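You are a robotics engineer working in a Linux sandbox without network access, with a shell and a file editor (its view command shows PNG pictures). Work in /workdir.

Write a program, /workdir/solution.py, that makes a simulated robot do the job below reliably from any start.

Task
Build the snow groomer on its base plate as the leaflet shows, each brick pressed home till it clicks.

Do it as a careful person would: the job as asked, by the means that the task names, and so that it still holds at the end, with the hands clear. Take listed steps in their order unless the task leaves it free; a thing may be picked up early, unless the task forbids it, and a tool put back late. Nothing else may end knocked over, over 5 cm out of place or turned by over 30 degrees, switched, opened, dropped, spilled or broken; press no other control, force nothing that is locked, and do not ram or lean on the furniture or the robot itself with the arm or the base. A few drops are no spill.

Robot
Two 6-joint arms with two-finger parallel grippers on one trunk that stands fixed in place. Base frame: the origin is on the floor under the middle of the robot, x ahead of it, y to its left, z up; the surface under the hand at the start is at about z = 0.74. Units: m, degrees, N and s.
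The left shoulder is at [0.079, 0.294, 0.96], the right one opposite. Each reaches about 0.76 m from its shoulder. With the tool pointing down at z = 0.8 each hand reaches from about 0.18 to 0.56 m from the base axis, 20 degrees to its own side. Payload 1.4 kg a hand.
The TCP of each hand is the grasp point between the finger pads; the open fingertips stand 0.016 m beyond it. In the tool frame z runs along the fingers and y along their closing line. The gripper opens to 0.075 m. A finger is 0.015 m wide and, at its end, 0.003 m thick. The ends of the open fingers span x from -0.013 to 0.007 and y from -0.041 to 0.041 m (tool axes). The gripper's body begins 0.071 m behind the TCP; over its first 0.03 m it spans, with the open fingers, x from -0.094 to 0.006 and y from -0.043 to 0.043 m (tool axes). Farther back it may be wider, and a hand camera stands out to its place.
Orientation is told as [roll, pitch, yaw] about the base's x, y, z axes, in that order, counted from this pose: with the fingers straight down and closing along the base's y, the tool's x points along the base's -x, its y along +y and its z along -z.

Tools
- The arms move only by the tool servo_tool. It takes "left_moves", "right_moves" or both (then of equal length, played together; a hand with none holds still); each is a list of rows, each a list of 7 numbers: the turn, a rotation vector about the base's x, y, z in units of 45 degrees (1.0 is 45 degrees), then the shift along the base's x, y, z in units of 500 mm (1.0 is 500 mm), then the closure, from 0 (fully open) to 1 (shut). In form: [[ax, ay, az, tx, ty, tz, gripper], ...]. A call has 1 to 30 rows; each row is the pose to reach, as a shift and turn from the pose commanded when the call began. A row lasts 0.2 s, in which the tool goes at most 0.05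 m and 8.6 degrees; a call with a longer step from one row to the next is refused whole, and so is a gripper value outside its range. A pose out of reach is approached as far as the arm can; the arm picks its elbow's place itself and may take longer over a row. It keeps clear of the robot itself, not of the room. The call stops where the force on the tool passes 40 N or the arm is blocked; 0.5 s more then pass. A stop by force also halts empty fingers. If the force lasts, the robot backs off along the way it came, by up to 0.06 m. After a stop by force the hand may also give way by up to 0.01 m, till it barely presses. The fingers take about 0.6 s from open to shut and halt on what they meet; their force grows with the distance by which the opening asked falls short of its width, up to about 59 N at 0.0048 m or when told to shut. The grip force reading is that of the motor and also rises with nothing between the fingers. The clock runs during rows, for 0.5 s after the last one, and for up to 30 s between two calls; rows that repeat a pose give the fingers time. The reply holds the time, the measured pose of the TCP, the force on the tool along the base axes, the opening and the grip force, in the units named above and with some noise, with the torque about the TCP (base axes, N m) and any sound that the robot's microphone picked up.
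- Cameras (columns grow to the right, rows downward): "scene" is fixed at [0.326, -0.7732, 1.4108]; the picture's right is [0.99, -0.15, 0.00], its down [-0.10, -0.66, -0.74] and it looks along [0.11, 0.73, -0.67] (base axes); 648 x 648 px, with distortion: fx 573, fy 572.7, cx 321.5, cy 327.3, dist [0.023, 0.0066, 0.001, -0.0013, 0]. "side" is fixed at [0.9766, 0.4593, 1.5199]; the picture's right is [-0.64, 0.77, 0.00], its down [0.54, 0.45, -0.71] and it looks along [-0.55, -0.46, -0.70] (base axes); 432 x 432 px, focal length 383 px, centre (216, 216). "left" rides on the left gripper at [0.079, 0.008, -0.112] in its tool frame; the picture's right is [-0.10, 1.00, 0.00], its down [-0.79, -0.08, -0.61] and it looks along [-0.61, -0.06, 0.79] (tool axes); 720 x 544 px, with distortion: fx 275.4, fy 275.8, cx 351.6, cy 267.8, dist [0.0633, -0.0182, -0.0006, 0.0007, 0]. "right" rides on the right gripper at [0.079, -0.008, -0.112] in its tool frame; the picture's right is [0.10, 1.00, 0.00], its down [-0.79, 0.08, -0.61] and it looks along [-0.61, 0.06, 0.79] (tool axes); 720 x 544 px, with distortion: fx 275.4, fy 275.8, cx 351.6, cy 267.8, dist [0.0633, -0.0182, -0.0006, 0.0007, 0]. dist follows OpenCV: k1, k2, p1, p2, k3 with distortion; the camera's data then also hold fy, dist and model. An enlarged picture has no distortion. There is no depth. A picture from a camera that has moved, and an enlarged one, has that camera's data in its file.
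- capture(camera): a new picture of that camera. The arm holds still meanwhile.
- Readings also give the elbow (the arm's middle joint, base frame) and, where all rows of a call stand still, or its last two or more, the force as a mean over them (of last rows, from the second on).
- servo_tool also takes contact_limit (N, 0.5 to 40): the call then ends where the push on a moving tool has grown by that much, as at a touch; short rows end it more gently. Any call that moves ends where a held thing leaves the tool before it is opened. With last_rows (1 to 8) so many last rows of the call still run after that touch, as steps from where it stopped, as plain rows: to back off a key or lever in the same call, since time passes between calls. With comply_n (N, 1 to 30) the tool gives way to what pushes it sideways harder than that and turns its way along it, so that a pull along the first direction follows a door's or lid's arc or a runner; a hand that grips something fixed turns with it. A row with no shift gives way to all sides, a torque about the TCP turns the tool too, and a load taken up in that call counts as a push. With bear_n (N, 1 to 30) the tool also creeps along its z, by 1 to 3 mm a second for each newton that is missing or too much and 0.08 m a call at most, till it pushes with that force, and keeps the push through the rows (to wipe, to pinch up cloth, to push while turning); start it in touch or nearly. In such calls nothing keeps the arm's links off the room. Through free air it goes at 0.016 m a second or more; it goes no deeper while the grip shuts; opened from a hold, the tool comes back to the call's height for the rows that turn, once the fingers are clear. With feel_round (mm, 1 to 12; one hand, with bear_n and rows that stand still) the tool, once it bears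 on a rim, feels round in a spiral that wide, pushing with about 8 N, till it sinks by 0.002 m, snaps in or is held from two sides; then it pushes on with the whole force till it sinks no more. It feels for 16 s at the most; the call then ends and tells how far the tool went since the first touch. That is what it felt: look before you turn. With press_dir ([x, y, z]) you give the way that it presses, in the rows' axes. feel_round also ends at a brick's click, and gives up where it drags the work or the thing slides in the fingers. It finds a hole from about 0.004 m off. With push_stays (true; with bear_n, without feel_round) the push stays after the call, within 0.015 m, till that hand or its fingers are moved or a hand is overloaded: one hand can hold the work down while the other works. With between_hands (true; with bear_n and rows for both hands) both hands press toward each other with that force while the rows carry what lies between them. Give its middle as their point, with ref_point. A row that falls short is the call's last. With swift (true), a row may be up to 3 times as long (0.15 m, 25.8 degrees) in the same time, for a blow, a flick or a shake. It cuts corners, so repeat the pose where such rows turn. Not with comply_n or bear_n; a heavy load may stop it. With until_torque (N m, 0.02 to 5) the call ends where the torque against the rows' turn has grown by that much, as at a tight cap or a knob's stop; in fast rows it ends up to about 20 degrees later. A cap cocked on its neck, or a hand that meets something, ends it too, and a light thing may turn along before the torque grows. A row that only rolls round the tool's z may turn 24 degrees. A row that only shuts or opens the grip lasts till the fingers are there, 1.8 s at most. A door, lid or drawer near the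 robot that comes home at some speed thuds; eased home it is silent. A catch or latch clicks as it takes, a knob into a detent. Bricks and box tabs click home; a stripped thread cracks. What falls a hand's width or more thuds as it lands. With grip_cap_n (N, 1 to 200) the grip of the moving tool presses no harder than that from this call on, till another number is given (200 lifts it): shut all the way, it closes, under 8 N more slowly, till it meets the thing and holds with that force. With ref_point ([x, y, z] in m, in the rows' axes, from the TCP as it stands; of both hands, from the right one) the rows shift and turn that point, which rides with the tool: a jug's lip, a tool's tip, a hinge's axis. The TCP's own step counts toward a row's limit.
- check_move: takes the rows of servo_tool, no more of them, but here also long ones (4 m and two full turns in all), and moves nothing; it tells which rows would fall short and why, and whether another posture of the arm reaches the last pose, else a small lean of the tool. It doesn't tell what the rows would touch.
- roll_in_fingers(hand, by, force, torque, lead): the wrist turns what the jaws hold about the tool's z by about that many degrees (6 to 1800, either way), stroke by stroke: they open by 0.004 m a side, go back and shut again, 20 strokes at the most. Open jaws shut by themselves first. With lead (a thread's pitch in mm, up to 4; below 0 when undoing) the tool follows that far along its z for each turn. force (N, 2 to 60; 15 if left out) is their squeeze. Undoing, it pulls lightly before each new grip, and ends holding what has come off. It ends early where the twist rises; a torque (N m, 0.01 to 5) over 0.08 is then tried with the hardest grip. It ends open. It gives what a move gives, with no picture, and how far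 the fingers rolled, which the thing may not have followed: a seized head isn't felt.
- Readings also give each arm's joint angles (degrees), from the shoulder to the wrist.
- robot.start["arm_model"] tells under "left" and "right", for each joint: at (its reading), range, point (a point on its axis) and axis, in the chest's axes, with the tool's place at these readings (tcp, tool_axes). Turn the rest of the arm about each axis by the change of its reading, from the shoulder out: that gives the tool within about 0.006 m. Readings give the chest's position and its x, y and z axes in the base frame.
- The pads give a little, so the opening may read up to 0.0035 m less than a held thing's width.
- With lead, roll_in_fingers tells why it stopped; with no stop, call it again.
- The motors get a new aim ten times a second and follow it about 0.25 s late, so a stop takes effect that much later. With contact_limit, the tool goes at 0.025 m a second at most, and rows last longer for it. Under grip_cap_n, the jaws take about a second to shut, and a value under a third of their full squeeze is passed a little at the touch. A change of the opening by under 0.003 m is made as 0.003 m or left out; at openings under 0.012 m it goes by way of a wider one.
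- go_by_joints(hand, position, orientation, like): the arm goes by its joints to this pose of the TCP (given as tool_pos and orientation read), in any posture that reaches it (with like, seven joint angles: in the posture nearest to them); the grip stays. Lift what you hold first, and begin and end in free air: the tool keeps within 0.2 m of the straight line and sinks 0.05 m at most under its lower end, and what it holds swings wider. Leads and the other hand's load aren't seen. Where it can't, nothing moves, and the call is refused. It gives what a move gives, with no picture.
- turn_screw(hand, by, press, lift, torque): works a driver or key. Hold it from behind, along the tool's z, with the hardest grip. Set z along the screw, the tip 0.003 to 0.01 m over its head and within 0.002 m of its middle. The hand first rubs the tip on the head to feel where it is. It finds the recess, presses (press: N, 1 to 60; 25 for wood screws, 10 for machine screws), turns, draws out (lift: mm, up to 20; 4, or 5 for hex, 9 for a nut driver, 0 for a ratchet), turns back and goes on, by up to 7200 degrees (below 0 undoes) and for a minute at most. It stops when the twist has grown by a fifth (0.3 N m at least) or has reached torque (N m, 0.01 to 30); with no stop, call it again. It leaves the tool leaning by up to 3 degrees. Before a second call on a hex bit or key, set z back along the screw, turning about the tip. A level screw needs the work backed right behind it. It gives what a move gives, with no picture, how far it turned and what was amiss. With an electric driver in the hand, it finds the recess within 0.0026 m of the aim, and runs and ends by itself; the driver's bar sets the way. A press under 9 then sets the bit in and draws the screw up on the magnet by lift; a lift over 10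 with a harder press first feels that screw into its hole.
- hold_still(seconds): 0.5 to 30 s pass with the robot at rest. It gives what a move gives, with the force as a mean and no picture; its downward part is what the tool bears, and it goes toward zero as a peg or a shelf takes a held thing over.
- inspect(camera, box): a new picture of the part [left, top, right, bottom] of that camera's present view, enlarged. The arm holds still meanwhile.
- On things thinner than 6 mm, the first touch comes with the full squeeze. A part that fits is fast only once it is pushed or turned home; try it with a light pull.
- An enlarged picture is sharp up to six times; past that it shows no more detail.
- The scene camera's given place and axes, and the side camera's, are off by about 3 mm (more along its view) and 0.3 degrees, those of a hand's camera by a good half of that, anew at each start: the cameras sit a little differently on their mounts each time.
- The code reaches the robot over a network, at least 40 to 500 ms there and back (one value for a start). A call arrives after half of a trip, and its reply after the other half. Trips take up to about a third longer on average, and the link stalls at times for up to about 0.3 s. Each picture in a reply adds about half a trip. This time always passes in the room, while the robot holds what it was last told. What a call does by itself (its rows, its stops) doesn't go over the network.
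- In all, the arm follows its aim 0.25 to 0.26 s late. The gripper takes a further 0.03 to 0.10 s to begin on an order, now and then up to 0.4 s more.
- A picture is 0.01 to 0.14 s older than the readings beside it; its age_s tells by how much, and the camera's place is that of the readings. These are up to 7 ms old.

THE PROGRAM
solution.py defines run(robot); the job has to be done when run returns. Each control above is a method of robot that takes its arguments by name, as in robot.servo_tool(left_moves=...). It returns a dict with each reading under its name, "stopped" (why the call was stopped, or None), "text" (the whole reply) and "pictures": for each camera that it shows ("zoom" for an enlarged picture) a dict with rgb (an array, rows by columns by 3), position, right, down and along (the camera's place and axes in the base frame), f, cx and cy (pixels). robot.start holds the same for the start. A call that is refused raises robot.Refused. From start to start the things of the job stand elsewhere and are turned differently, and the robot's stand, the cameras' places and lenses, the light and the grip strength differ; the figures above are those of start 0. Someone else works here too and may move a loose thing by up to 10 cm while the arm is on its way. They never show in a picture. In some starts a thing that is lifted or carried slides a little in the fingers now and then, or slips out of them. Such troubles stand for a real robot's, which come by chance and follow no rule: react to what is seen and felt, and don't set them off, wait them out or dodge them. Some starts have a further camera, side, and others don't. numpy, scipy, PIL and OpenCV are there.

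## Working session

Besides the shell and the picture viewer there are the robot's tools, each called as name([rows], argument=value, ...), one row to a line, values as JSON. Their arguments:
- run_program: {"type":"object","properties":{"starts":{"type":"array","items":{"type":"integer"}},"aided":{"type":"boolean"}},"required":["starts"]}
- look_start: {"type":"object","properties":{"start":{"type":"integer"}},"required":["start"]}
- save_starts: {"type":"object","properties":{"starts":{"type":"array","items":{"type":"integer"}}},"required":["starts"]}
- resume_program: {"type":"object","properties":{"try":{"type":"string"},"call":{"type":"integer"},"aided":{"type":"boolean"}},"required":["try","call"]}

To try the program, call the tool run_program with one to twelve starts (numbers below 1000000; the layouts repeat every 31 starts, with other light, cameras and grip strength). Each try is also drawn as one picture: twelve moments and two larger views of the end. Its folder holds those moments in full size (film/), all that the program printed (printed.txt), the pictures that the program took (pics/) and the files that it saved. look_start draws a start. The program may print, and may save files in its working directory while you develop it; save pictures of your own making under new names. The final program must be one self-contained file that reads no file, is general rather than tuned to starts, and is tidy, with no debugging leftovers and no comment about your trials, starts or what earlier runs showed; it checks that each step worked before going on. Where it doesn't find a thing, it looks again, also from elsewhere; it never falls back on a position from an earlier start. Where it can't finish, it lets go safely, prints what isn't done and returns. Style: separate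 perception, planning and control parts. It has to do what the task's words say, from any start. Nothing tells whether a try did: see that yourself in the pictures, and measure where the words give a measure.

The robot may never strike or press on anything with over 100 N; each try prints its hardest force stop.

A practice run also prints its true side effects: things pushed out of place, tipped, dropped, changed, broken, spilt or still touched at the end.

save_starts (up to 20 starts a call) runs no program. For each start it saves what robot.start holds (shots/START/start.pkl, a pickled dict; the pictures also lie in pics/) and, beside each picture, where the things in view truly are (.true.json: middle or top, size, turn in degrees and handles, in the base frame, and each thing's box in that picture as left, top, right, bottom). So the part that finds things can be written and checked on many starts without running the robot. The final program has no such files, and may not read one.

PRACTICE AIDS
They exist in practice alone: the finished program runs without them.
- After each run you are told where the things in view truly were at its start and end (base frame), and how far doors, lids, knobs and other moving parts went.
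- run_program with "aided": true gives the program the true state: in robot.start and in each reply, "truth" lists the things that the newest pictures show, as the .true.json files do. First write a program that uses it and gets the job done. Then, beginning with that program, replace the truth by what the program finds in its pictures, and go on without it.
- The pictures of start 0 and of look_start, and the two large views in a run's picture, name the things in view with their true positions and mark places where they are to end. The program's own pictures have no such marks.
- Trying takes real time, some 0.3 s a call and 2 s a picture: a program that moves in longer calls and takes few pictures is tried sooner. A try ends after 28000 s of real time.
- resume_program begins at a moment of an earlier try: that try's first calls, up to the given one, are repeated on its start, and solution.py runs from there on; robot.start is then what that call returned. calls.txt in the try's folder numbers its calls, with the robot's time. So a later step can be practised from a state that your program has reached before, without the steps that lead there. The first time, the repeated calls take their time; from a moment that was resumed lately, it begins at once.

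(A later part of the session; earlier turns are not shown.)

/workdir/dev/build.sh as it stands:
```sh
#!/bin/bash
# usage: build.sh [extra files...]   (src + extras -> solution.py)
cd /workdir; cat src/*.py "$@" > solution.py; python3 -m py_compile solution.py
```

```bash
cd /workdir && cat src/c_vision.py
```

```text
# ======================================================================================
# Perception: fitting known shapes to pictures
# ======================================================================================

def camera_pose(picture):
    left, _, right = np.linalg.svd(np.c_[picture["right"], picture["down"], picture["along"]])
    return frame(picture["position"], left @ right)


class View:
    """An undistorted picture. `pose` is the camera's place in the frame that things are given in."""

    def __init__(self, picture):
        self.rgb = np.asarray(picture["rgb"], np.uint8)
        self.f = np.array([picture["f"], picture.get("fy", picture["f"])], float)
        self.c = np.array([picture["cx"], picture["cy"]], float)
        self.size = np.array(self.rgb.shape[1::-1])
        self.valid = np.ones(self.rgb.shape[:2], np.uint8)
        if np.any(picture.get("dist", 0)):
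            matrix = np.array([[self.f[0], 0, self.c[0]], [0, self.f[1], self.c[1]], [0, 0, 1]])
            maps = cv2.initUndistortRectifyMap(matrix, np.array(picture["dist"], float), None, matrix,
                                               tuple(self.size), cv2.CV_32FC1)
            self.rgb = cv2.remap(self.rgb, *maps, cv2.INTER_CUBIC, borderMode=cv2.BORDER_REPLICATE)
            self.valid = cv2.remap(self.valid, *maps, cv2.INTER_NEAREST)
        self.pose = self.told = camera_pose(picture)
        self.smooth = cv2.GaussianBlur(self.rgb.astype(np.float32) + 12, (0, 0), 0.8)
        self.log = cv2.GaussianBlur(np.log(self.rgb.astype(np.float32) + 12), (0, 0), 0.8)
        self.blockers = []      # convex things that ride with the camera, as planes in its frame
        self.hand_mask = np.zeros(self.valid.shape, bool)
        self.leeway = np.array([0.03, 0.03, 0.01, 0.02, 0.02, 0.2])     # how far off things may seem in it
        self._fields = {}

    @property
    def eye(self):
        return self.pose[:3, 3]

    def pixels(self, local):
        return local[..., :2] / np.maximum(local[..., 2:], 1e-3) * self.f + self.c

    def project(self, points):
        return self.pixels(apply(inv(self.pose), points))

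    def onto_level(self, pixels, z):
        rays = np.concatenate([(pixels - self.c) / self.f, np.ones_like(pixels[..., :1])], -1) @ self.pose[:3, :3].T
        return self.eye + rays * (z - self.eye[2]) / np.minimum(rays[..., 2:], -1e-6)

    def inside(self, pixels, border=3):
        return ((pixels >= border) & (pixels < self.size - 1 - border)).all(-1)

    def at(self, image, pixels):
        column, row = np.moveaxis(np.clip(pixels + 0.5, 0, self.size - 1).astype(int), -1, 0)
        return image[row, column]

    def scale(self, point):
        """Pixels to a metre at that point."""
        return self.f[0] / max(apply(inv(self.pose), point)[2], 0.03)

    def edge_field(self, blur):
        """Edge directions as doubled-angle vectors of length up to 1, whatever the contrast."""
        blur = 2 ** (round(2 * np.log2(max(blur, 0.5))) / 2)
        if not self._fields:
            gx, gy = cv2.Sobel(self.log, -1, 1, 0) / 8, cv2.Sobel(self.log, -1, 0, 1) / 8
            power = (gx * gx + gy * gy).sum(2)
            weight = 1 / (power + 0.015 ** 2 + 3 * np.median(power))
            self._fields[0] = np.dstack([(gx * gx - gy * gy).sum(2) * weight, 2 * (gx * gy).sum(2) * weight])
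        if blur not in self._fields:
            doubled = cv2.GaussianBlur(self._fields[0], (0, 0), blur) * max(1, blur / 1.5) ** 0.7
            doubled[[0, -1]] = doubled[:, [0, -1]] = 0
            self._fields[blur] = doubled
        return self._fields[blur]


def behind_planes(planes, points, eye):
    """Which points a convex body hides from the eye."""
    height = points @ planes[:, :3].T + planes[:, 3] + 0.00005
    rate = (eye - points) @ planes[:, :3].T
    rate[abs(rate) < 1e-9] = 1e-9
    reach = -height / rate
    enter = np.where(rate < 0, reach, 0).max(1).clip(0)
    return enter < np.where(rate > 0, reach, 1).min(1).clip(None, 1)


def behind_studs(studs, points, eye):
    """Which points the studs on one top face hide from the eye."""
    hidden = np.zeros(len(points), bool)
    ray = eye - points
    rise = np.where(abs(ray[:, 2]) < 1e-9, 1e-9, ray[:, 2])
    ends = np.sort((studs[0, 2] + np.array([0, STUD_HEIGHT - 0.0001]) - points[:, 2:]) / rise[:, None]).clip(0, 1)
    low = np.flatnonzero(ends[:, 1] > ends[:, 0])
    flat, offset = ray[low, None, :2], studs[None, :, :2] - points[low, None, :2]
    share = ((offset * flat).sum(2) / ((flat * flat).sum(2) + 1e-12)).clip(ends[low, :1], ends[low, 1:])
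    hidden[low] = (((offset - share[..., None] * flat) ** 2).sum(2) < (STUD_RADIUS - 0.0002) ** 2).any(1)
    return hidden


def hidden_by(view, points, others):
    """Which points lie behind the other things, given as (shape, pose), or behind the hand."""
    hidden = np.zeros(len(points), bool)
    for shape, pose in others:
        local, eye = apply(inv(pose), points), apply(inv(pose), view.eye)
        hidden |= behind_planes(shape.planes, local, eye) | behind_studs(shape.studs, local, eye)
    local = apply(inv(view.pose), points)
    for planes in view.blockers:
        hidden |= behind_planes(planes, local, np.zeros(3))
    return hidden


class Edges:
    """The edge points of a rigid group of shapes that show in a view when it stands near `pose`."""

    def __init__(self, view, parts, pose, others=(), border=3):
        points, tangents, on_body, owner = [], [], [], []
        for index, (shape, place) in enumerate(parts):
            p, t, b = shape.points, shape.tangents, shape.on_body
            eye = apply(inv(pose @ place), view.eye)
            if eye[2] < 0:
                more, along = shape.underside
                p, t, b = np.r_[p, more], np.r_[t, along], np.r_[b, np.zeros(len(more), bool)]
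            if shape.form == "round":
                side = unit(np.cross(UP, eye)) * shape.radius * 1.01
                for foot in (side, -side):
                    more, along = line_samples(foot, foot + UP * shape.height, 0.0015)
                    p, t, b = np.r_[p, more], np.r_[t, along], np.r_[b, np.ones(len(more), bool)]
            points.append(apply(place, p))
            tangents.append(t @ place[:3, :3].T)
            on_body.append(b)
            owner.append(np.full(len(p), index))
        points, tangents, on_body, owner = map(np.concatenate, (points, tangents, on_body, owner))
        world = apply(pose, points)
        seen = view.inside(view.project(world), border)
        seen[seen] = ~hidden_by(view, world[seen], [(s, pose @ p) for s, p in parts] + list(others))
        self.view = view
        self.points, self.tangents, self.on_body, self.owner = points[seen], tangents[seen], on_body[seen], owner[seen]

    def __len__(self):
        return len(self.points)

    def _project(self, poses, pick=slice(None)):
        """Pixels and unit normals of the points, and the points in the camera's frame."""
        to_camera = inv(self.view.pose) @ poses
        rotation = np.swapaxes(to_camera[..., :3, :3], -1, -2)
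        local = self.points[pick] @ rotation + to_camera[..., None, :3, 3]
        along = self.tangents[pick] @ rotation
        along = unit(along[..., :2] * local[..., 2:] - local[..., :2] * along[..., 2:])
        return self.view.pixels(local), along[..., ::-1] * [-1, 1], local

    def agreement(self, poses, blur=1.0, pick=slice(None)):
        """For each point, how well the picture's edge direction agrees with it (-1 to 1)."""
        pixels, normal, _ = self._project(poses, pick)
        doubled = self.view.at(self.view.edge_field(blur), pixels)
        nx, ny = normal[..., 0], normal[..., 1]
        return doubled[..., 0] * (nx * nx - ny * ny) + doubled[..., 1] * 2 * nx * ny

    def score(self, poses, blur=1.0, most=None):
        """Mean agreement for one pose or a stack; outlines and studs count alike."""
        poses = np.asarray(poses)
        if poses.ndim == 3 and len(poses) > 1000:
            return np.concatenate([self.score(poses[i:i + 1000], blur, most) for i in range(0, len(poses), 1000)])
        total = np.zeros(poses.shape[:-2])
        for group in (np.flatnonzero(self.on_body), np.flatnonzero(~self.on_body)):
            if most and len(group) > most // 2:
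                group = np.random.default_rng(0).choice(group, most // 2, replace=False)
            if len(group):
                total = total + self.agreement(poses, blur, group).sum(-1) / max(len(group), 12) / 2
        return total

    def slopes(self, pose):
        """How far each edge moves across itself in the picture by a twist of the pose."""
        _, normal, local = self._project(pose)
        flat = normal * self.view.f / local[:, 2:]
        by_shift = np.c_[flat, -(flat * local[:, :2]).sum(1) / local[:, 2]] @ (inv(self.view.pose) @ pose)[:3, :3]
        return np.c_[by_shift, np.cross(self.points, by_shift)]

    def equations(self, pose, reach):
        """The slopes, the offsets to the strongest edges within `reach` pixels, and their weights."""
        pixels, normal, _ = self._project(pose)
        steps = np.arange(-reach - 1, reach + 1.01, 0.5)
        probe = (pixels[:, None] + normal[:, None] * steps[:, None]).astype(np.float32)
        profile = cv2.remap(self.view.smooth, probe[..., 0], probe[..., 1], cv2.INTER_CUBIC,
                            borderMode=cv2.BORDER_REPLICATE)
        slope = np.linalg.norm((profile[:, 2:] - profile[:, :-2]) / profile.mean(1, keepdims=True), axis=2)
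        middle = slope[:, 1:-1]
        peaks = (middle >= slope[:, :-2]) & (middle > slope[:, 2:])
        merit = peaks * np.sqrt(middle) * np.exp(-0.5 * (steps[2:-2] / reach) ** 2)
        best, rows = merit.argmax(1), np.arange(len(self))
        a, b, c = slope[rows, best], slope[rows, best + 1], slope[rows, best + 2]
        offset = steps[2:-2][best] + (0.25 * (a - c) / np.minimum(a - 2 * b + c, -1e-9)).clip(-0.25, 0.25)
        weight = peaks[rows, best] * b * b / (b * b + 0.04 ** 2)
        return self.slopes(pose), offset, weight

    def climb(self, pose, leeway, size):
        """Moves the pose uphill on the blurred score, which reaches about `size` pixels, past the nearest edges."""
        slopes, random = self.slopes(pose), np.random.default_rng(0)
        spread = np.linalg.cholesky(np.linalg.inv(slopes.T @ slopes / len(self) / size ** 2 + np.diag(1 / np.square(leeway))))
        moved = np.zeros(6)
        for share in (1, 1, 1, 0.7, 0.7, 0.5, 0.5, 0.35):
            steps = random.normal(size=(50, 6)) @ spread.T * share * 0.45
            tries = moved + np.r_[steps, -steps]
            merit = self.score(pose @ twists(tries), 0.7 * size * share, most=400) - 0.004 * ((tries / leeway) ** 2).sum(1)
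            moved = tries[np.argsort(-merit)[:10]].mean(0)
        return pose @ twist(moved)


def refine(views, parts, pose, leeway, others=(), reaches=(4, 3, 2, 1.5, 1.5), prior=None):
    """Moves the pose till the edges fit; `leeway` holds six standard deviations in its own axes."""
    prior, stiffness = pose if prior is None else prior, np.diag(1 / np.square(leeway))
    edges = [e for e in (Edges(view, parts, pose, others) for view in views) if len(e) > 5]
    for reach in reaches if edges else ():
        slopes, offset, weight = map(np.concatenate, zip(*(e.equations(pose, reach) for e in edges)))
        pull, step = stiffness @ untwist(inv(pose) @ prior), np.zeros(6)
        for width in (reach, reach / 2, reach / 3):
            weighted = slopes.T * (weight / (1 + ((offset - slopes @ step) / width) ** 2) ** 2)
            step = np.linalg.solve(weighted @ slopes + stiffness, weighted @ offset + pull)
        pose = pose @ twist(step)
    return pose


def match(view, parts, pose, others=()):
    edges = Edges(view, parts, pose, others)
    return float(edges.score(pose)) if len(edges) else 0.0


def pose_grid(pose, spans, steps):
    """All poses within the spans (three shifts, three turns, own axes) round a pose."""
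    axes = [np.arange(-int(span / step + 0.5), int(span / step + 0.5) + 1) * step if span else [0.0]
            for span, step in zip(spans, steps)]
    return pose @ twists(np.stack(np.meshgrid(*axes, indexing="ij"), -1).reshape(-1, 6))


def search(view, parts, pose, spans, leeway, others=(), step=0.0015, tries=4):
    """The best-fitting pose within the spans round a guess, and its score."""
    edges = Edges(view, parts, pose, others)
    if len(edges) < 10:
        return pose, 0.0
    extent = max(np.sqrt(edges.points.var(0).sum()) * 1.2, 0.008)
    grid = pose_grid(pose, spans, [step] * 3 + [step / extent] * 3)
    blur = 0.55 * step * view.scale(pose[:3, 3])
    scores = edges.score(grid, blur, most=300)
    found = []
    for _ in range(tries):
        best = grid[scores.argmax()]
        start = edges.climb(best, leeway, max(2.0, 2 * blur))
        fitted = refine([view], parts, start, leeway, others, (max(2.5, blur), 2.5, 2, 1.5, 1.5), best)
        found.append((fitted, match(view, parts, fitted, others)))
        apart = np.linalg.norm(grid[:, :3, 3] - best[:3, 3], axis=1) + extent * np.linalg.norm(
            grid[:, :3, :3] - best[:3, :3], axis=(1, 2)) / np.sqrt(2)
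        scores[apart < 2.5 * step] = -np.inf
        if not np.isfinite(scores.max()):
            break
    return max(found, key=lambda f: f[1])


def alone(shape):
    return [(shape, np.eye(4))]


FREE = np.array([0.01, 0.01, 0.01, 0.1, 0.1, 0.1])
ON_TABLE = np.array([0.01, 0.01, 0.002, 0.005, 0.005, 0.2])
```

```bash
cd /workdir && cat src/d_survey.py
```

```text
# ======================================================================================
# Perception: finding things by their colour against the mat
# ======================================================================================

WORK_AREA = np.array([[0.15, -0.85], [0.95, 0.85]])     # least and greatest x and y that are looked at


def in_work_area(points):
    return ((points[..., :2] > WORK_AREA[0]) & (points[..., :2] < WORK_AREA[1])).all(-1)


def silhouette(view, points, grow=0):
    mask = np.zeros(view.valid.shape, np.uint8)
    if (apply(inv(view.pose), points)[:, 2] > 0.02).all():
        hull = cv2.convexHull(np.round(view.project(points)).astype(np.int32))
        cv2.fillConvexPoly(mask, hull, 1)
        if grow:
            cv2.polylines(mask, [hull], True, 1, 2 * int(np.ceil(grow)))
    return mask > 0


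def morph(mask, operation, size):
    kernel = cv2.getStructuringElement(cv2.MORPH_ELLIPSE, (int(size) | 1,) * 2)
    return cv2.morphologyEx(mask.astype(np.uint8), operation, kernel) > 0


def regions(mask):
    """The connected parts of a mask, largest first."""
    count, labels, stats, _ = cv2.connectedComponentsWithStats(mask.astype(np.uint8))
    return [labels == i for i in sorted(range(1, count), key=lambda i: -stats[i, 4])[:60] if stats[i, 4] >= 8]


def pixels_of(mask):
    return np.argwhere(mask)[:, ::-1].astype(float)


class Colours:
    """Sorts the pixels of a view by their tint, measured against the green of the mat."""

    def __init__(self, view, table, like=None):
        red, green, blue = np.moveaxis(view.log, 2, 0)
        tint, self.level = np.dstack([red - green, blue - green]), view.log.mean(2)
        grid = np.stack(np.meshgrid(*map(np.arange, view.size)), -1).astype(float)
        self.ground = view.onto_level(grid, table)
        self.open = (view.valid > 0) & in_work_area(self.ground) & ~view.hand_mask
        green = self.open & (tint[..., 0] < -0.03) & (abs(tint[..., 1] + 0.33) < 0.2) & (self.level > 3.8)
        if green.sum() > 5000:
            self.mat_tint, self.mat_level = np.median(tint[green], axis=0), np.median(self.level[green])
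        else:
            self.mat_tint, self.mat_level = (like.mat_tint, like.mat_level) if like else ((-0.14, -0.29), 4.8)
        a, b = np.moveaxis(tint - self.mat_tint, 2, 0)
        self.mat = self.open & (np.hypot(a, 0.8 * b) < 0.1) & (self.level > self.mat_level - 0.9)
        rest = self.open & ~self.mat
        self.kinds = {"blue": rest & (b - a > 0.27) & (a < 0.04), "red": rest & (a > 0.42) & (b > -0.2 * a),
                      "warm": rest & (a > 0.15) & (b < -0.2 * a - 0.1)}
        self.kinds["plain"] = rest & ~np.any(list(self.kinds.values()), axis=0)

    def within_mat(self):
        """The pixels inside the mat's outline; the table's rim beyond it is as warm as a yellow brick."""
        pieces = regions(morph(self.mat, cv2.MORPH_OPEN, 5))
        mask = np.zeros(self.mat.shape, np.uint8)
        if pieces:
            large = np.any([piece for piece in pieces if piece.sum() > 0.1 * pieces[0].sum()], axis=0)
            cv2.fillConvexPoly(mask, cv2.convexHull(pixels_of(large).astype(np.int32)), 1)
        return mask > 0


def fit_outline(view, shape, pose, mask):
    """Moves the pose till the shape's silhouette has the extent of the mask in all directions."""
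    angles = np.arange(32) * np.pi / 16
    ways = np.array([np.cos(angles), np.sin(angles)])
    extent = (pixels_of(mask) @ ways).max(0) - 0.6      # blur spreads a patch
    per_mm = view.scale(pose[:3, 3]) / 1000

    def misfit(x):
        drawn = (view.project(apply(pose @ twist(x), shape.outline)) @ ways).max(0)
        return np.r_[(drawn - extent) / per_mm, x / view.leeway]

    return pose @ twist(least_squares(misfit, np.zeros(6), x_scale=view.leeway, loss="cauchy", f_scale=2.5).x)


def miscoloured(view, colours, parts, pose):
    """The area, in studs, of blue that shows outside the model with this pose and of mat that shows inside it."""
    mask = covered(view, [(shape, pose @ place) for shape, place in parts], 0)
    wrong = morph(np.where(mask, colours.mat, colours.kinds["blue"]), cv2.MORPH_OPEN, 3)
    return wrong.sum() / (PITCH * view.scale(pose[:3, 3])) ** 2


def fit_model(view, parts, guesses, others=(), span=0.006):
    """The pose and score of the plate with what is built on it; the studs repeat, so their neighbours are tried."""
    colours = Colours(view, guesses[0][2, 3]) if span > 0.004 else None

    def weighed(pose):
        edges = Edges(view, parts, pose, others)
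        evidence = ((edges.agreement(pose) - 0.3) * (1 + edges.on_body)).sum() if len(edges) else -np.inf
        return evidence - (60 * miscoloured(view, colours, parts, pose) if colours else 0), pose

    poses = [search(view, parts, pose, [span, span, 0, 0, 0, 4 * span], FREE, others, step=0.002, tries=2)[0] for pose in guesses]
    fits = [weighed(pose) for pose in poses + [refine([view], parts, pose, FREE, others) for pose in guesses]]
    evidence, best = max(fits, key=lambda fit: fit[0])
    for _ in range(3 if colours else 0):
        fits = [weighed(refine([view], parts, best @ frame((u * PITCH, v * PITCH, 0)), FREE, others))
                for u, v in itertools.product((-1, 0, 1), repeat=2) if u or v]
        more, other = max(fits, key=lambda fit: fit[0])
        if more < evidence + 50:
            break
        evidence, best = more, other
    return best, match(view, parts, best, others)


def plate_guesses(view, colours, table, bridge):
    """Poses of the plate that the blue patches of a view suggest; gaps of `bridge` pixels don't part a patch."""
    blue = morph(colours.kinds["blue"], cv2.MORPH_OPEN, 3)
    for patch in regions(morph(blue, cv2.MORPH_CLOSE, bridge))[:4]:
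        ground = view.onto_level(pixels_of(patch), table + THIN)
        centre, sides, angle = cv2.minAreaRect(ground[:, :2].astype(np.float32))
        if 0.13 < max(sides) < 0.29 and 0.08 < min(sides) < 0.2:
            guess = upright(*centre, table, np.radians(angle + 90 * (sides[0] < sides[1])))
            yield fit_outline(view, BASE_PLATE, guess, patch)


def find_plate(camera, wide, world):
    """The pose of the plate that a wide view shows and the enlarged view that it was fitted in, or None."""
    colours, bridge = Colours(wide, world.table), 25 if world.built else 7
    for guess in plate_guesses(wide, colours, world.table, bridge):
        view = camera.look(apply(guess, BASE_PLATE.corners * 1.25), 160)
        close = plate_guesses(view, Colours(view, world.table, colours), world.table, bridge * view.f[0] / wide.f[0])
        guess = next(close, guess)
        ends = guess @ BASE_PLATE.turns
        if not world.built:
            ends = [min(ends, key=lambda end: 0 if world.plate is None else gap(end, world.plate)[1])]
        pose, score = max((fit_model(view, world.model(), [end]) for end in ends), key=lambda fit: fit[1])
        if score > 0.6:
            return pose, view


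KINDS = {"red": "red", "yellow": "warm", "orange": "warm", "black": "plain", "grey": "plain", "white": "plain"}
SHADES = {"black": -1.33, "grey": -0.23, "white": 0.31}       # log brightness against the mat's


@dataclass(eq=False)
class Find:
    """A brick seen in a view; `shade` tells black, grey and white ones of one shape apart."""
    shape: Shape
    pose: np.ndarray
    score: float
    shade: float = 0.0


def covered(view, things, grow):
    """The pixels on which these things, given as (shape, pose), show."""
    mask = np.zeros(view.valid.shape, bool)
    for shape, pose in things:
        mask |= silhouette(view, apply(pose, shape.outline), grow * view.scale(pose[:3, 3]))
    return mask


def patches(view, colours, known, grow):
    """The patches on the mat that the known things don't account for, as (kind of colour, mask)."""
    taken, found = covered(view, known, grow), []
    calm = colours.mat | taken | view.hand_mask
    for kind in ("red", "warm", "plain"):
        for patch in regions(morph(colours.kinds[kind] & colours.within_mat & ~taken, cv2.MORPH_OPEN, 3)):
            ground = colours.ground[patch]
            per_mm = view.scale(ground.mean(0)) / 1000
            ring = morph(patch, cv2.MORPH_DILATE, 9 + 8 * per_mm) & ~morph(patch, cv2.MORPH_DILATE, 5)
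            thick = cv2.distanceTransform(patch.astype(np.uint8), cv2.DIST_L2, 3).max() + 0.5
            if (80 < patch.sum() / per_mm ** 2 < 16000 and thick / per_mm > 3.5 and np.ptp(ground, axis=0).max() < 0.3
                    and colours.mat[ring].mean() > 0.25 and calm[ring].mean() > 0.4):
                found.append((kind, patch))
    return found


def shade_of(view, colours, shape, pose):
    """How bright the brick is against the mat round it. A face may glare, so the darker parts count more."""
    body = silhouette(view, apply(pose, shape.corners * 0.92))
    ring = silhouette(view, apply(pose, shape.outline), 0.02 * view.scale(pose[:3, 3])) & colours.mat
    ground = np.percentile(colours.level[ring], 70) if ring.any() else colours.mat_level
    return np.percentile(colours.level[body], (10, 75)) @ (0.6, 0.4) - ground if body.any() else 0.0


def shades_in(view, bricks, table):
    """The shades of those bricks that a wide view shows whole, by brick."""
    colours, shades = Colours(view, table), {}
    for brick in bricks:
        pixels = view.project(apply(brick.pose, brick.shape.corners))
        if view.inside(pixels, 8).all() and view.at(colours.open, pixels).all():
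            pose, score = search(view, alone(brick.shape), brick.pose, [0.014, 0.014, 0, 0, 0, 0], NEARBY, step=0.002, tries=2)
            if score > 0.35 and not is_gone(view, colours, brick.shape, pose):
                shades[brick] = shade_of(view, colours, brick.shape, pose)
    return shades


def weigh(view, colours, patch, shape, pose, score):
    """The find that a fitted pose amounts to; it has to cover the patch and no bare mat."""
    mask = silhouette(view, apply(pose, shape.corners)) & colours.open
    score += 0.3 * (mask[patch].mean() - 1) - 0.8 * colours.mat[mask].mean() if mask.any() else -1
    return Find(shape, pose, score, shade_of(view, colours, shape, pose))


def fits_on_table(view, colours, patch, shape, table, others, fallen):
    """Finds for a patch of a brick that stands on the table or, if it may have fallen, lies there on any side."""
    ground = view.onto_level(pixels_of(patch), table + BRICK / 2)
    span = np.clip(np.linalg.norm(ground - ground.mean(0), axis=1).max() - shape.radius, 0.008, 0.03)
    tries = [(np.eye(4), 0, span, 0 if len(shape.studs) == 1 else shape.period / 2, 4)]
    tries += [(rest, yaw, 0.008, np.pi / 6, 1) for rest in shape.falls * fallen for yaw in np.arange(6) * np.pi / 3]
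    for rest, yaw, span, whirl, count in tries:
        middle = view.onto_level(pixels_of(patch).mean(0), table + apply(rest, UP * shape.height / 2)[2])
        pose, score = search(view, [(shape, rest)], upright(*middle[:2], table, yaw), [span, span, 0, 0, 0, whirl],
                             ON_TABLE, others, step=0.002, tries=count)
        yield weigh(view, colours, patch, shape, pose @ rest, score)


def like_silhouette(view, patch, shape, table):
    """Poses, of any attitude and a little over the table, in which the shape has the outline of a patch; best first."""
    ways = outward(np.arange(24) * np.pi / 12)[:, :2]
    extent = (pixels_of(patch) @ ways.T).max(0)
    middle, poses = shape.corners.mean(0), np.tile(np.eye(4), (12000, 1, 1))
    poses[:, :3, :3] = Rotation.random(len(poses), 0).as_matrix()
    hull = shape.outline[ConvexHull(shape.outline).vertices]
    points = carried(poses, hull[::1 + len(hull) // 32] - middle)
    pixel, height = np.tile(pixels_of(patch).mean(0), (len(poses), 1)), np.full((len(poses), 1), table + 0.025)
    for _ in range(3):
        centre = view.onto_level(pixel, height)
        drawn = ((view.project(points + centre[:, None]) - pixel[:, None]) @ ways.T).max(1)
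        misfit = extent - pixel @ ways.T - drawn
        pixel = pixel + misfit @ ways / 12
        nearer = misfit.mean(1, keepdims=True) / drawn.mean(1, keepdims=True)
        height = np.clip(height + nearer * (view.eye[2] - height), table - points[..., 2:].min(1), table + 0.08)
    poses[:, :3, 3] = centre - poses[:, :3, :3] @ middle
    return poses[np.argsort(np.log1p((misfit / (0.002 * view.scale(centre[0]))) ** 2).sum(1))]


def fits_anyhow(view, colours, patch, shape, table, others):
    """Finds for a patch of a brick that may be lying or leaning in any way."""
    poses = like_silhouette(view, patch, shape, table)
    for _ in range(30):
        pose, score = search(view, alone(shape), poses[0], [0.002] * 3 + [0] * 3, ANYHOW, others, step=0.002, tries=1)
        yield weigh(view, colours, patch, shape, pose, score)
        twins = poses[0] @ shape.turns
        poses = poses[np.einsum("nij,mij->nm", poses[:, :3, :3], twins[:, :3, :3]).max(1) < 1 + 2 * np.cos(0.3)]


def build_of(shape):
    return (KINDS[shape.colour], shape.form, shape.height, *shape.half)


def alike(a, b):
    """Whether two shapes differ in nothing but their shade."""
    return build_of(a) == build_of(b)


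def is_gone(view, colours, shape, pose):
    """Whether a view shows bare mat where the brick should be."""
    mask = silhouette(view, apply(pose, shape.corners))
    return mask.sum() > 20 and colours.mat[mask].mean() > 0.8


def find_bricks(camera, wide, colours, world, wanted):
    """The missing bricks that show in a wide view at places that are `wanted`; each is looked at closely."""
    shapes = world.missing()
    spots = [wide.onto_level(pixels_of(patch), world.table + BRICK / 2)
             for kind, patch in patches(wide, colours, world.things(), 0.009)
             if any(KINDS[shape.colour] == kind for shape in shapes) and wide.inside(pixels_of(patch), 2).all()]
    spots = sorted((spot for spot in spots if wanted(spot.mean(0))), key=lambda spot: np.linalg.norm(spot[0] - wide.eye))
    finds = []
    while spots:
        view = camera.look(spots[0], wide.scale(spots[0][0]) * 0.33)
        shown = [spot is spots[0] or view.inside(view.project(spot), 12).all() for spot in spots]
        middles = np.array([spot.mean(0) for spot, seen in zip(spots, shown) if seen])
        spots = [spot for spot, seen in zip(spots, shown) if not seen]
        close, tried = Colours(view, world.table, colours), np.zeros(view.valid.shape, bool)
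        for _ in range(3):
            known = world.things() + [(find.shape, find.pose) for find in finds]
            for kind, patch in patches(view, close, known, 0.004):
                middle = view.onto_level(pixels_of(patch).mean(0), world.table + BRICK / 2)
                if tried[patch].mean() < 0.9 and np.linalg.norm(middles - middle, axis=1).min() < 0.05:
                    fitting = {build_of(shape): shape for shape in shapes if KINDS[shape.colour] == kind}.values()
                    fits = [fits_on_table(view, close, patch, shape, world.table, known, world.disturbed) for shape in fitting]
                    find = max(itertools.chain(*fits), key=lambda find: find.score, default=None)
                    if find and find.score > 0.5:
                        finds.append(find)
                    else:
                        tried |= patch
    return finds


SURE = 0.68     # a brick that is seen from close by scores this much, as a rule
NEARBY = np.array([0.01, 0.01, 0.004, 0.015, 0.015, 0.2])
FALLEN = np.array([0.01, 0.01, 0.002, 0.1, 0.1, 0.2])
ANYHOW = np.array([0.005, 0.005, 0.005, 0.2, 0.2, 0.2])
SEATED = np.array([0.0003, 0.0003, 0.0003, 0.003, 0.003, 0.003])
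IN_FINGERS = np.array([0.002, 0.002, 0.002, 0.02, 0.02, 0.02])
BETWEEN_PADS = np.array([0.002, 0.002, 0.002, 0.0005, 0.002, 0.0005])
SLIDING = np.array([0.003, 0.001, 0.003, 0.02, 0.06, 0.02])       # how far a brick may well be off in the fingers


def fit_near(view, shape, pose, span, others):
    """The pose and score of a brick that is thought to lie within `span` of this pose."""
    rest = shape.settled(pose[:3, :3])
    whirl = 0 if len(shape.studs) == 1 and tilt_of(pose) < 0.3 else min(0.2, 15 * span)
    pose, score = search(view, [(shape, rest)], pose @ inv(rest), [span, span, 0, 0, 0, whirl], NEARBY, others)
    return pose @ rest, score


def better_fit(view, shape, pose, score, shapes, others):
    """A find near this pose, turned any way or of another of the shapes, that fits plainly better; else None."""
    finds = []
    for other in {build_of(s): s for s in [*shapes, shape] if KINDS[s.colour] == KINDS[shape.colour]}.values():
        spans = [0.02, 0.02, 0, 0, 0, other.period / 2 * (len(other.studs) > 1)]
        finds.append(Find(other, *search(view, alone(other), pose, spans, NEARBY, others, step=0.002)))
    best = max(finds, key=lambda find: find.score - 0.05 * (find.shape is not shape))
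    return best if best.score > max(score + 0.1, SURE) else None


def shows_through(view, shape, pose, others):
    """How well the edges show that a brick with this pose would hide."""
    edges = Edges(view, others, np.eye(4))
    behind = behind_planes(shape.planes, apply(inv(pose), edges.points), apply(inv(pose), view.eye))
    return edges.agreement(np.eye(4), 1.5)[behind].sum() / max(behind.sum(), 12)


def elsewhere(view, shape, pose, others):
    """Where a brick is if a view plainly shows that it doesn't have this pose; if it is gone, this pose; else None."""
    there = match(view, alone(shape), refine([view], alone(shape), pose, SEATED, others), others)
    better, score = search(view, alone(shape), pose, [0.006, 0.006, 0.004, 0, 0, 0.1], NEARBY, others, step=0.002)
    if shows_through(view, shape, pose, others) > max(there + 0.2, 0.3) or max(there, score) < 0.15:
        return pose
    plausible = (better - pose)[2, 3] > -0.002 and np.linalg.norm((better - pose)[:2, 3]) > 0.001
    return better if plausible and score > max(there + 0.15, 0.45) else None


def fit_held(view, shape, held, sure):
    """The pose in the tool's frame and the score of a brick in the fingers; `sure` is the score that it last had.

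    It is sought close by first. Between the pads it can only slide, and swing about their closing line."""
    middle = view.tool @ frame(apply(held, UP * shape.height / 2))
    parts = [(shape, inv(middle) @ view.tool @ held)]
    edges, fits = Edges(view, parts, middle), [(0, 0, middle)]
    for spans, step in (([0.003, 0.001, 0.003, 0, 0, 0], 0.0004), ([0.01, 0.001, 0.01, 0, 0.35, 0], 0.001)):
        if len(edges) < 10 or max(fit[1] for fit in fits) > sure - 0.05:
            break
        grid = pose_grid(middle, spans, [step] * 3 + [step / 0.02] * 3)
        for index in np.argsort(-edges.score(grid, 0.5 * step * view.scale(middle[:3, 3]), most=200))[:12:3]:
            pose = refine([view], parts, grid[index], BETWEEN_PADS, reaches=(6, 4, 3, 2))
            for pose in (pose, refine([view], parts, pose, IN_FINGERS, reaches=(3, 2, 1.5, 1.5))):
                score, moved = match(view, parts, pose), untwist(inv(middle) @ pose)
                fits.append((score - 0.03 * np.linalg.norm(moved / SLIDING), score, pose))
    _, score, pose = max(fits, key=lambda fit: fit[0])
    return inv(view.tool) @ pose @ parts[0][1], score


def sits_as_before(view, shape, held):
    """Whether the edges of a brick in the fingers still show where they did."""
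    pose = view.tool @ held
    edges = Edges(view, alone(shape), pose)
    fitted = refine([view], alone(shape), pose, IN_FINGERS)
    if len(edges) < 10 or edges.score(fitted) < 0.45:
        return False
    moved = edges.slopes(pose) @ untwist(inv(pose) @ fitted)
    return np.sqrt(np.mean(moved ** 2)) < max(1.0, 0.0002 * view.scale(pose[:3, 3]))


def share_in_view(view, shape, pose):
    pixels = view.project(apply(pose, shape.points[shape.on_body]))
    return (view.inside(pixels) & ~view.at(view.hand_mask, pixels)).mean()


def find_strays(view, shape, last, world):
    """Where a brick that fell from this pose seems to be, best first: upright right below it, or anyhow farther off."""
    things, colours, kind, finds = world.things(), Colours(view, world.table), KINDS[shape.colour], []
    for drop in np.arange(0, last[2, 3] - world.table + 0.003, 0.005) if tilt_of(last) < 0.3 else ():
        pose, score = search(view, alone(shape), raised(last, -drop), [0.024, 0.024, 0, 0, 0, 0.3], FALLEN, things, step=0.002)
        mask = silhouette(view, apply(pose, shape.corners))
        if score > 0.5 and colours.kinds[kind][mask].mean() > 0.5:
            finds.append(Find(shape, pose, score - 0.8 * colours.mat[mask].mean()))
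    taken = covered(view, [thing for thing in things if KINDS.get(thing[0].colour) == kind], 0.003)
    unknown = colours.kinds[kind] & ~taken & (world.mat.depth(colours.ground) > 0)
    for patch in regions(morph(unknown, cv2.MORPH_OPEN, 0.005 * view.scale(last[:3, 3])))[:3]:
        finds += fits_on_table(view, colours, patch, shape, world.table, things, True)
        finds += [find for find in fits_anyhow(view, colours, patch, shape, world.table, things) if world.touches(shape, find.pose)]
    finds = [find for find in finds if find.score > 0.5 and share_in_view(view, shape, find.pose) > 0.48]
    return sorted((find for find in finds if world.bears(shape, find.pose)), key=lambda find: -find.score)
```

```bash
cd /workdir && cat src/e_calib.py src/f_plan.py
```

```text
# ======================================================================================
# Perception: where the hands truly are
# ======================================================================================

class ArmModel:
    """How a hand and its camera differ from the motor readings.

    The values are the joints' offsets, their sag, the camera's mount, and the TCP's error in a middle posture.
    The last is small, since the readings are zeroed there."""

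    USUAL = np.r_[np.radians([0, -0.2, 0.6, 0, 0, 0, 0.6, 0, 0.7]), np.zeros(9)]
    SPREAD = np.r_[np.radians([0.6, 0.4, 0.6, 3.5, 2.5, 2.5, 0.3, 0.5, 0.4]), [0.002] * 3, [0.003] * 3, [0.0015] * 3]
    STRAIGHT = np.radians(12)       # the least bend of the elbow

    def __init__(self, kinematics, mount):
        self.kinematics, self.mount, self.base = kinematics, mount, kinematics.base
        self.middle = kinematics.inverse(frame((self.base[0] + 0.35, self.base[1], TABLE + 0.15), TOOL_DOWN))
        self.adopt(self.USUAL)
        self.leeway = np.array([0.05, 0.05, 0.03, 0.1, 0.1, 0.2])
        self.tips = None        # the middle between the fingertips in the camera's frame

    def adopt(self, values):
        self.values, forward = values, self.kinematics.forward
        self.shift = values[15:] - (forward(self.middle + self.offsets(self.middle)) - forward(self.middle))[:3, 3]
        self.true_mount = self.mount @ twist(values[9:15])

    def offsets(self, q):
        """True joint angles less read ones."""
        upper, fore, hand = np.moveaxis(np.sin(np.cumsum((q - self.kinematics.zero)[..., 1:4], -1)), -1, 0)
        sag = np.stack([0 * hand, upper + 0.6 * fore - 1.2, fore - 0.9, hand, 0 * hand, 0 * hand], -1)
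        return self.values[:6] + sag * np.r_[0, self.values[6:9], 0, 0]

    def shift_at(self, azimuth, bend):
        """It is the joints that make the shift, so it differs toward a stretched elbow."""
        out, link, half = outward(azimuth), self.kinematics.upper, np.maximum(bend, self.STRAIGHT) / 2
        along = out @ self.shift
        made = 2 * link * (np.cos(half - along / (2 * link * np.sin(half))) - np.cos(half))
        return self.shift + out * (made - along)[..., None]

    def forward(self, q):
        """The true pose of the tool at these readings."""
        q = q + self.offsets(q)
        azimuth, _, bend = (q - self.kinematics.zero)[:3]
        return shifted(self.kinematics.forward(q), self.shift_at(azimuth, bend))

    def correction(self, q):
        """Takes the read tool pose at these joint angles to the true one."""
        return self.forward(q) @ inv(self.kinematics.forward(q))

    def solve(self, pose):
        """For a true pose or a stack of them: the readings, the true joint angles and the bend left in the elbow."""
        kinematics = self.kinematics
        true = kinematics.inverse(pose)
        azimuth, _, bend = np.moveaxis((true - kinematics.zero)[..., :3], -1, 0)
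        left = np.sqrt(np.maximum(bend ** 2 + 8 * (outward(azimuth) @ self.shift) / kinematics.upper, 0))
        q = kinematics.inverse(shifted(pose, -self.shift_at(azimuth, (bend + left) / 2)))
        return q - self.offsets(q - self.offsets(q)), true, np.minimum(bend, left)

    def joints(self, pose):
        """The readings that go with a true pose or a stack of them; NaN where out of reach."""
        return self.solve(pose)[0]

    def margin(self, pose):
        """How far, in degrees, the pose is from a joint's end or a stretched elbow."""
        read, true, bend = self.solve(pose)
        room = np.minimum(np.minimum(read, true) - self.kinematics.low, self.kinematics.high - np.maximum(read, true))
        return np.nan_to_num(np.degrees(np.minimum(room.min(-1), bend - self.STRAIGHT)), nan=-90.0)


def finger_corner(views, guess):
    """The pixel of a finger's corner, or None. The finger is the wedge that stays dark while the ground changes."""
    greys = [cv2.getRectSubPix(view.rgb.mean(2).astype(np.float32), (41, 41), tuple(guess)) for view in views]
    patch = np.percentile([cv2.resize(grey, None, fx=5, fy=5, interpolation=cv2.INTER_CUBIC) for grey in greys], 67, axis=0)
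    finger, ground = np.percentile(patch[150:], 10), np.median(patch[:100])
    dark = regions(patch < (finger + ground) / 2)
    if not dark or ground < 1.5 * finger:
        return None
    column, row = pixels_of(dark[0]).T
    corner = np.array([column[row < row.min() + 12].mean(), row.min()])
    around = np.linalg.norm(np.stack(np.meshgrid(*[np.arange(205)] * 2), -1) - corner, axis=2) < 35
    return guess + (corner - 102) / 5 if abs(corner - 102).max() < 50 and 0.22 < dark[0][around].mean() < 0.38 else None


def find_fingertips(views, mount, opening):
    """The middle between the open fingers' corners in the camera's frame, or None."""
    lens, across, rays = views[0], np.array([0, (opening + FINGER[0, 3]) / 2, 0]), []
    for side in (-1, 1):
        corner = finger_corner(views, lens.pixels(apply(inv(mount), FINGER_POINT + side * across)))
        if corner is None:
            return None
        rays.append(np.r_[(corner - lens.c) / lens.f, 1])
    depths = np.linalg.lstsq(np.c_[-rays[0], rays[1]], 2 * across @ mount[:3, :3], rcond=None)[0]
    middle = depths @ rays / 2
    return middle if np.linalg.norm(apply(mount, middle) - FINGER_POINT) < 0.012 else None


@dataclass
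class Sighting:
    """The base plate's pose in a hand camera's frame, with the arm's readings at that moment."""
    model: ArmModel
    q: np.ndarray
    read: np.ndarray
    plate: np.ndarray

    def seen(self):
        return self.model.correction(self.q) @ self.read @ self.model.true_mount @ self.plate


def scatter(sightings, plate):
    """How far from that pose the worst quarter of the sightings put the plate."""
    return np.percentile([gap(s.seen(), plate)[0] for s in sightings], 75)


def calibrate(sightings):
    """Fits the arms' errors so that all sightings show one level plate, and returns its pose."""
    arms = list(dict.fromkeys(s.model for s in sightings))

    def unpack(x):
        for arm, values in zip(arms, x[4:].reshape(len(arms), -1)):
            arm.adopt(values)
        return upright(*x[:4])

    def misfit(x):
        plate = unpack(x)
        terms = [(arm.values - arm.USUAL) / arm.SPREAD for arm in arms] + [[(plate[2, 3] - TABLE) / 0.01]]
        for s in sightings:
            shift = 0.0007 + 0.002 * np.linalg.norm(s.plate[:3, 3])
            terms.append(untwist(inv(plate) @ s.seen()) / np.r_[[shift] * 3, [0.004] * 3])
        for arm in arms:
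            if arm.tips is not None:
                terms.append((apply(arm.true_mount, arm.tips) - FINGER_POINT) / 0.0002)
        return np.concatenate(terms)

    guess = sightings[0].seen()
    start = np.concatenate([[*guess[:2, 3], TABLE, yaw_of(guess)]] + [arm.values for arm in arms])
    return unpack(least_squares(misfit, start, x_scale=0.003, loss="soft_l1", f_scale=2.0, max_nfev=25).x)


# ======================================================================================
# Planning: what is where, and how much room it leaves
# ======================================================================================

@dataclass(eq=False)
class Brick:
    shape: Shape
    pose: np.ndarray
    shades: list = field(default_factory=list)
    astray: bool = False        # it doesn't stand upright on the mat

    @property
    def toppled(self):
        return tilt_of(self.pose) > 0.7

    @property
    def rest(self):
        """The pose in which it would stand on the origin."""
        return self.shape.settled(self.pose[:3, :3]) if self.toppled else np.eye(4)


class Mat:
    """The part of the table that has been seen to be bare mat, with the holes that things make filled in."""

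    CELL = 0.005

    def __init__(self):
        axes = [np.arange(low, high, self.CELL) for low, high in WORK_AREA.T]
        self.cells = np.stack(np.meshgrid(*axes, indexing="ij"), -1)
        self.seen = np.zeros(self.cells.shape[:2], bool)
        self.inset = np.zeros(self.seen.shape)

    def add(self, view, colours, table):
        points = np.dstack([self.cells, np.full(self.seen.shape, table)])
        pixels = view.project(points)
        self.seen |= morph(view.inside(pixels) & view.at(colours.mat, pixels), cv2.MORPH_OPEN, 3)
        whole = morph(np.pad(self.seen, 40), cv2.MORPH_CLOSE, 0.17 / self.CELL)
        self.inset = cv2.distanceTransform(whole.astype(np.uint8), cv2.DIST_L2, 5)[40:-40, 40:-40] * self.CELL

    def depth(self, points):
        """How far inside the mat's edge the points are."""
        index = np.round((points[..., :2] - WORK_AREA[0]) / self.CELL).astype(int).clip(0, np.array(self.seen.shape) - 1)
        return self.inset[index[..., 0], index[..., 1]]


class World:
    """What the robot knows of the table and the things on it."""

    def __init__(self):
        self.table, self.mat = TABLE, Mat()
        self.plate, self.plate_lost = None, False
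        self.loose, self.built, self.in_hand = [], [], None
        self.dropped = []       # bricks that got away, with the poses that they last had
        self.disturbed = False  # bricks may have fallen over

    def model(self, without=None):
        """The plate and what is built on it, in the plate's frame."""
        return alone(BASE_PLATE) + [(seat.shape, seat.pose) for seat in self.built if seat is not without]

    def bricks(self, without=None):
        return [(brick.shape, brick.pose) for brick in self.loose if brick is not without]

    def things(self, without=None):
        model = [] if self.plate is None else [(shape, self.plate @ pose) for shape, pose in self.model(without)]
        return model + self.bricks(without)

    def to_build(self):
        return [seat for seat in LEAFLET if seat not in self.built]

    def missing(self):
        """The shapes that are still needed and whose places aren't known."""
        shapes = [seat.shape for seat in self.to_build()]
        for brick in filter(None, self.loose + [self.in_hand]):
            shapes.remove(brick.shape)
        return shapes

    def add(self, finds):
        """Takes in the finds that stand for missing bricks, best first."""
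        for find in sorted(finds, key=lambda find: -find.score):
            fitting = [shape for shape in self.missing() if alike(shape, find.shape)]
            middle = apply(find.pose, find.shape.corners).mean(0)
            if fitting and Blocks(self.bricks()).beside(middle).min(initial=1) > 0.005:
                self.loose.append(Brick(fitting[0], find.pose, [find.shade]))
                self.place(self.loose[-1], find.pose)
        self.name_by_shade()

    def lookalikes(self):
        """The loose bricks that only their shade tells apart."""
        return [brick for brick in self.loose if alike(brick.shape, GREY_2X4)]

    def name_by_shade(self):
        bricks = self.lookalikes()
        shapes = [shape for shape in self.missing() + [brick.shape for brick in bricks] if alike(shape, GREY_2X4)]
        if bricks:
            misfit = np.subtract.outer([np.median(b.shades) for b in bricks], [SHADES[s.colour] for s in shapes]) ** 2
            for i, j in zip(*linear_sum_assignment(misfit * [[min(len(b.shades), 5)] for b in bricks])):
                bricks[i].shape = shapes[j]

    def level(self, pose):
        """The pose as it must be for a thing that stands on the table."""
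        return upright(*pose[:2, 3], self.table, yaw_of(pose))

    def touches(self, shape, pose):
        """Whether a brick with this pose would touch a known thing."""
        return Blocks(self.things()).lift(apply(pose, shape.points), 0.002) > -0.005

    def bears(self, shape, pose):
        """Whether a brick with this pose would rest on the table or on a known thing, and lie within neither."""
        sunk, middle = self.table - apply(pose, shape.outline)[:, 2].min(), apply(pose, [shape.corners.mean(0)])
        return (sunk > -0.005 or self.touches(shape, pose)) and sunk < 0.007 and Blocks(self.things()).lift(middle, 1e-4) < 0.008

    def place(self, brick, pose):
        """Notes where a brick lies."""
        corners = apply(inv(self.plate) @ pose, brick.shape.corners)
        brick.astray = tilt_of(pose) > 0.12 or (abs(corners[:, :2]) < BASE_PLATE.half - 0.003).all(1).any()
        brick.pose = pose if brick.astray else self.level(pose)


class Blocks:
    """Upright boxes that stand for things, two for each: one for its body and one for its studs."""

    def __init__(self, things):
        rows = []
        for shape, pose in things:
            if tilt_of(pose) < 0.08:
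                low, high = shape.studs.min(0), shape.studs.max(0)
                x, y, top = apply(pose, (low + high) / 2)
                rows.append([*pose[:2, 3], yaw_of(pose), *shape.half, top])
                rows.append([x, y, yaw_of(pose), *((high - low)[:2] / 2 + STUD_RADIUS), top + STUD_HEIGHT])
            else:
                points = apply(pose, shape.outline)
                centre, sides, angle = cv2.minAreaRect(points[:, :2].astype(np.float32))
                rows += [[*centre, np.radians(angle), sides[0] / 2, sides[1] / 2, points[:, 2].max()]] * 2
        rows = np.array(rows).reshape(-1, 6)
        self.centre, self.yaw, self.half, self.top = rows[:, :2], rows[:, 2], rows[:, 3:5], rows[:, 5]

    def beside(self, points):
        """The level distance from each point to each box."""
        x, y = np.moveaxis(points[..., None, :2] - self.centre, -1, 0)
        cos, sin = np.cos(self.yaw), np.sin(self.yaw)
        return np.hypot(np.maximum(abs(x * cos + y * sin) - self.half[:, 0], 0),
                        np.maximum(abs(y * cos - x * sin) - self.half[:, 1], 0))

    def room(self, points):
        """The distance, sideways or upward, from each point to each box."""
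        return np.maximum(self.beside(points), points[..., 2:] - self.top)

    def lift(self, points, aside):
        """How far the points have to rise to be over every box that is within `aside` of them."""
        return np.where(self.beside(points) < aside, self.top - points[:, 2:], -1).max(initial=-1)


@functools.lru_cache(None)
def footing(shape):
    """Points all round the underside of a shape."""
    return shape.points[shape.on_body & (shape.points[:, 2] < 0.001)][::2]


def route(arm, start, goal, points, world, over):
    """Poses that take the hand up, across and down; `points` ride with the tool and pass over all things."""
    ends = arm.joints(np.array([start, goal]))
    if np.isnan(ends).any():
        return [goal]
    count = 1 + int(max(gap(start, goal)[0] / 0.025, np.degrees(abs(ends[1] - ends[0]).max()) / 6))
    blocks, poses, needed = Blocks(world.things()), [], world.table + BRICK + STUD_HEIGHT + over
    for share in np.linspace(0, 1, count + 1):
        pose = arm.forward(ends[0] + share * (ends[1] - ends[0]))
        pose[2, 3] = start[2, 3] + share * (goal - start)[2, 3]
        swept = apply(pose, points)
        poses.append((pose, swept[:, 2].min()))
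        needed = max(needed, swept[:, 2].min() + blocks.lift(swept, 0.02) + over)
    across = [within_reach(arm, raised(pose, max(0, needed - lowest))) for pose, lowest in poses]
    return across[:1] + across + across[-1:] + [goal]


def within_reach(arm, pose):
    """The pose itself, or the nearest one toward the arm's base that the arm reaches."""
    inward = unit(np.r_[arm.base - pose[:2, 3], 0])
    for distance in np.arange(0, 0.05, 0.004):
        if arm.margin(shifted(pose, inward * distance)) > 0:
            return shifted(pose, inward * distance)
    return pose


def stance(arm, azimuth, radius, height, tilt, spin=0):
    """A tool pose given round the arm's base; angles in degrees."""
    azimuth, tilt, spin = np.radians([azimuth, tilt, spin])
    position = np.r_[arm.base + radius * np.array([np.cos(azimuth), np.sin(azimuth)]), TABLE + height]
    return frame(position, tool_rotation(azimuth, tilt) @ turn(UP * spin))


def calibration_poses(arm, plate, count):
    """Poses of widely differing joint angles from which the hand's camera has a clear view of the plate."""
    inward = -np.sign(arm.base[1])
    poses = np.array([stance(arm, inward * azimuth, *rest) for azimuth in (-25, 0, 20, 40)
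                      for rest in itertools.product((0.22, 0.33, 0.44), (0.14, 0.24), (-15, 5, 25, 45), range(-90, 91, 30))])
    corners, good = apply(plate, BASE_PLATE.corners), []
    for pose in poses[arm.margin(poses) > 10]:
        camera = pose @ arm.true_mount
        x, y, z = apply(inv(camera), corners).T
        sight = camera[:3, 3] - plate[:3, 3]
        if (z > 0.05).all() and (abs(x / z) < 1.0).all() and (abs(y / z + 0.5) < 0.33).all() \
                and unit(sight)[2] > 0.4 and apply(pose, HAND)[:, 2].min() > TABLE + 0.12:
            good.append(pose)
    if not good:
        return []
    joints = arm.joints(np.array(good)) * [1, 1, 1, 1, 1, 0.4]
    chosen = [int(np.argmin([np.linalg.norm((pose - plate)[:3, 3]) for pose in good]))]
    while len(chosen) < min(count, len(good)):
        chosen.append(int(np.linalg.norm(joints[:, None] - joints[chosen], axis=2).min(1).argmax()))
    return [good[i] for i in sorted(chosen, key=lambda i: joints[i, 5])]
```

```bash
cd /workdir; dev/build.sh dev/trace.py && mkdir -p bak/045 && cp src/*.py bak/045/ && python3 dev/unused.py; df -h /workdir | tail -1
```

```text
2:## Leaflet (same 15 bricks in all 31 layouts). Plate 12 (u) x 8 (v), pitch 16 mm, brick 19.2 high, plates 6.4, studs ~4.2
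undefined set()
lines 2971 over 120: 35 over 130: 3 max 135
/dev/vda        252G   18G   64G  23% /
```

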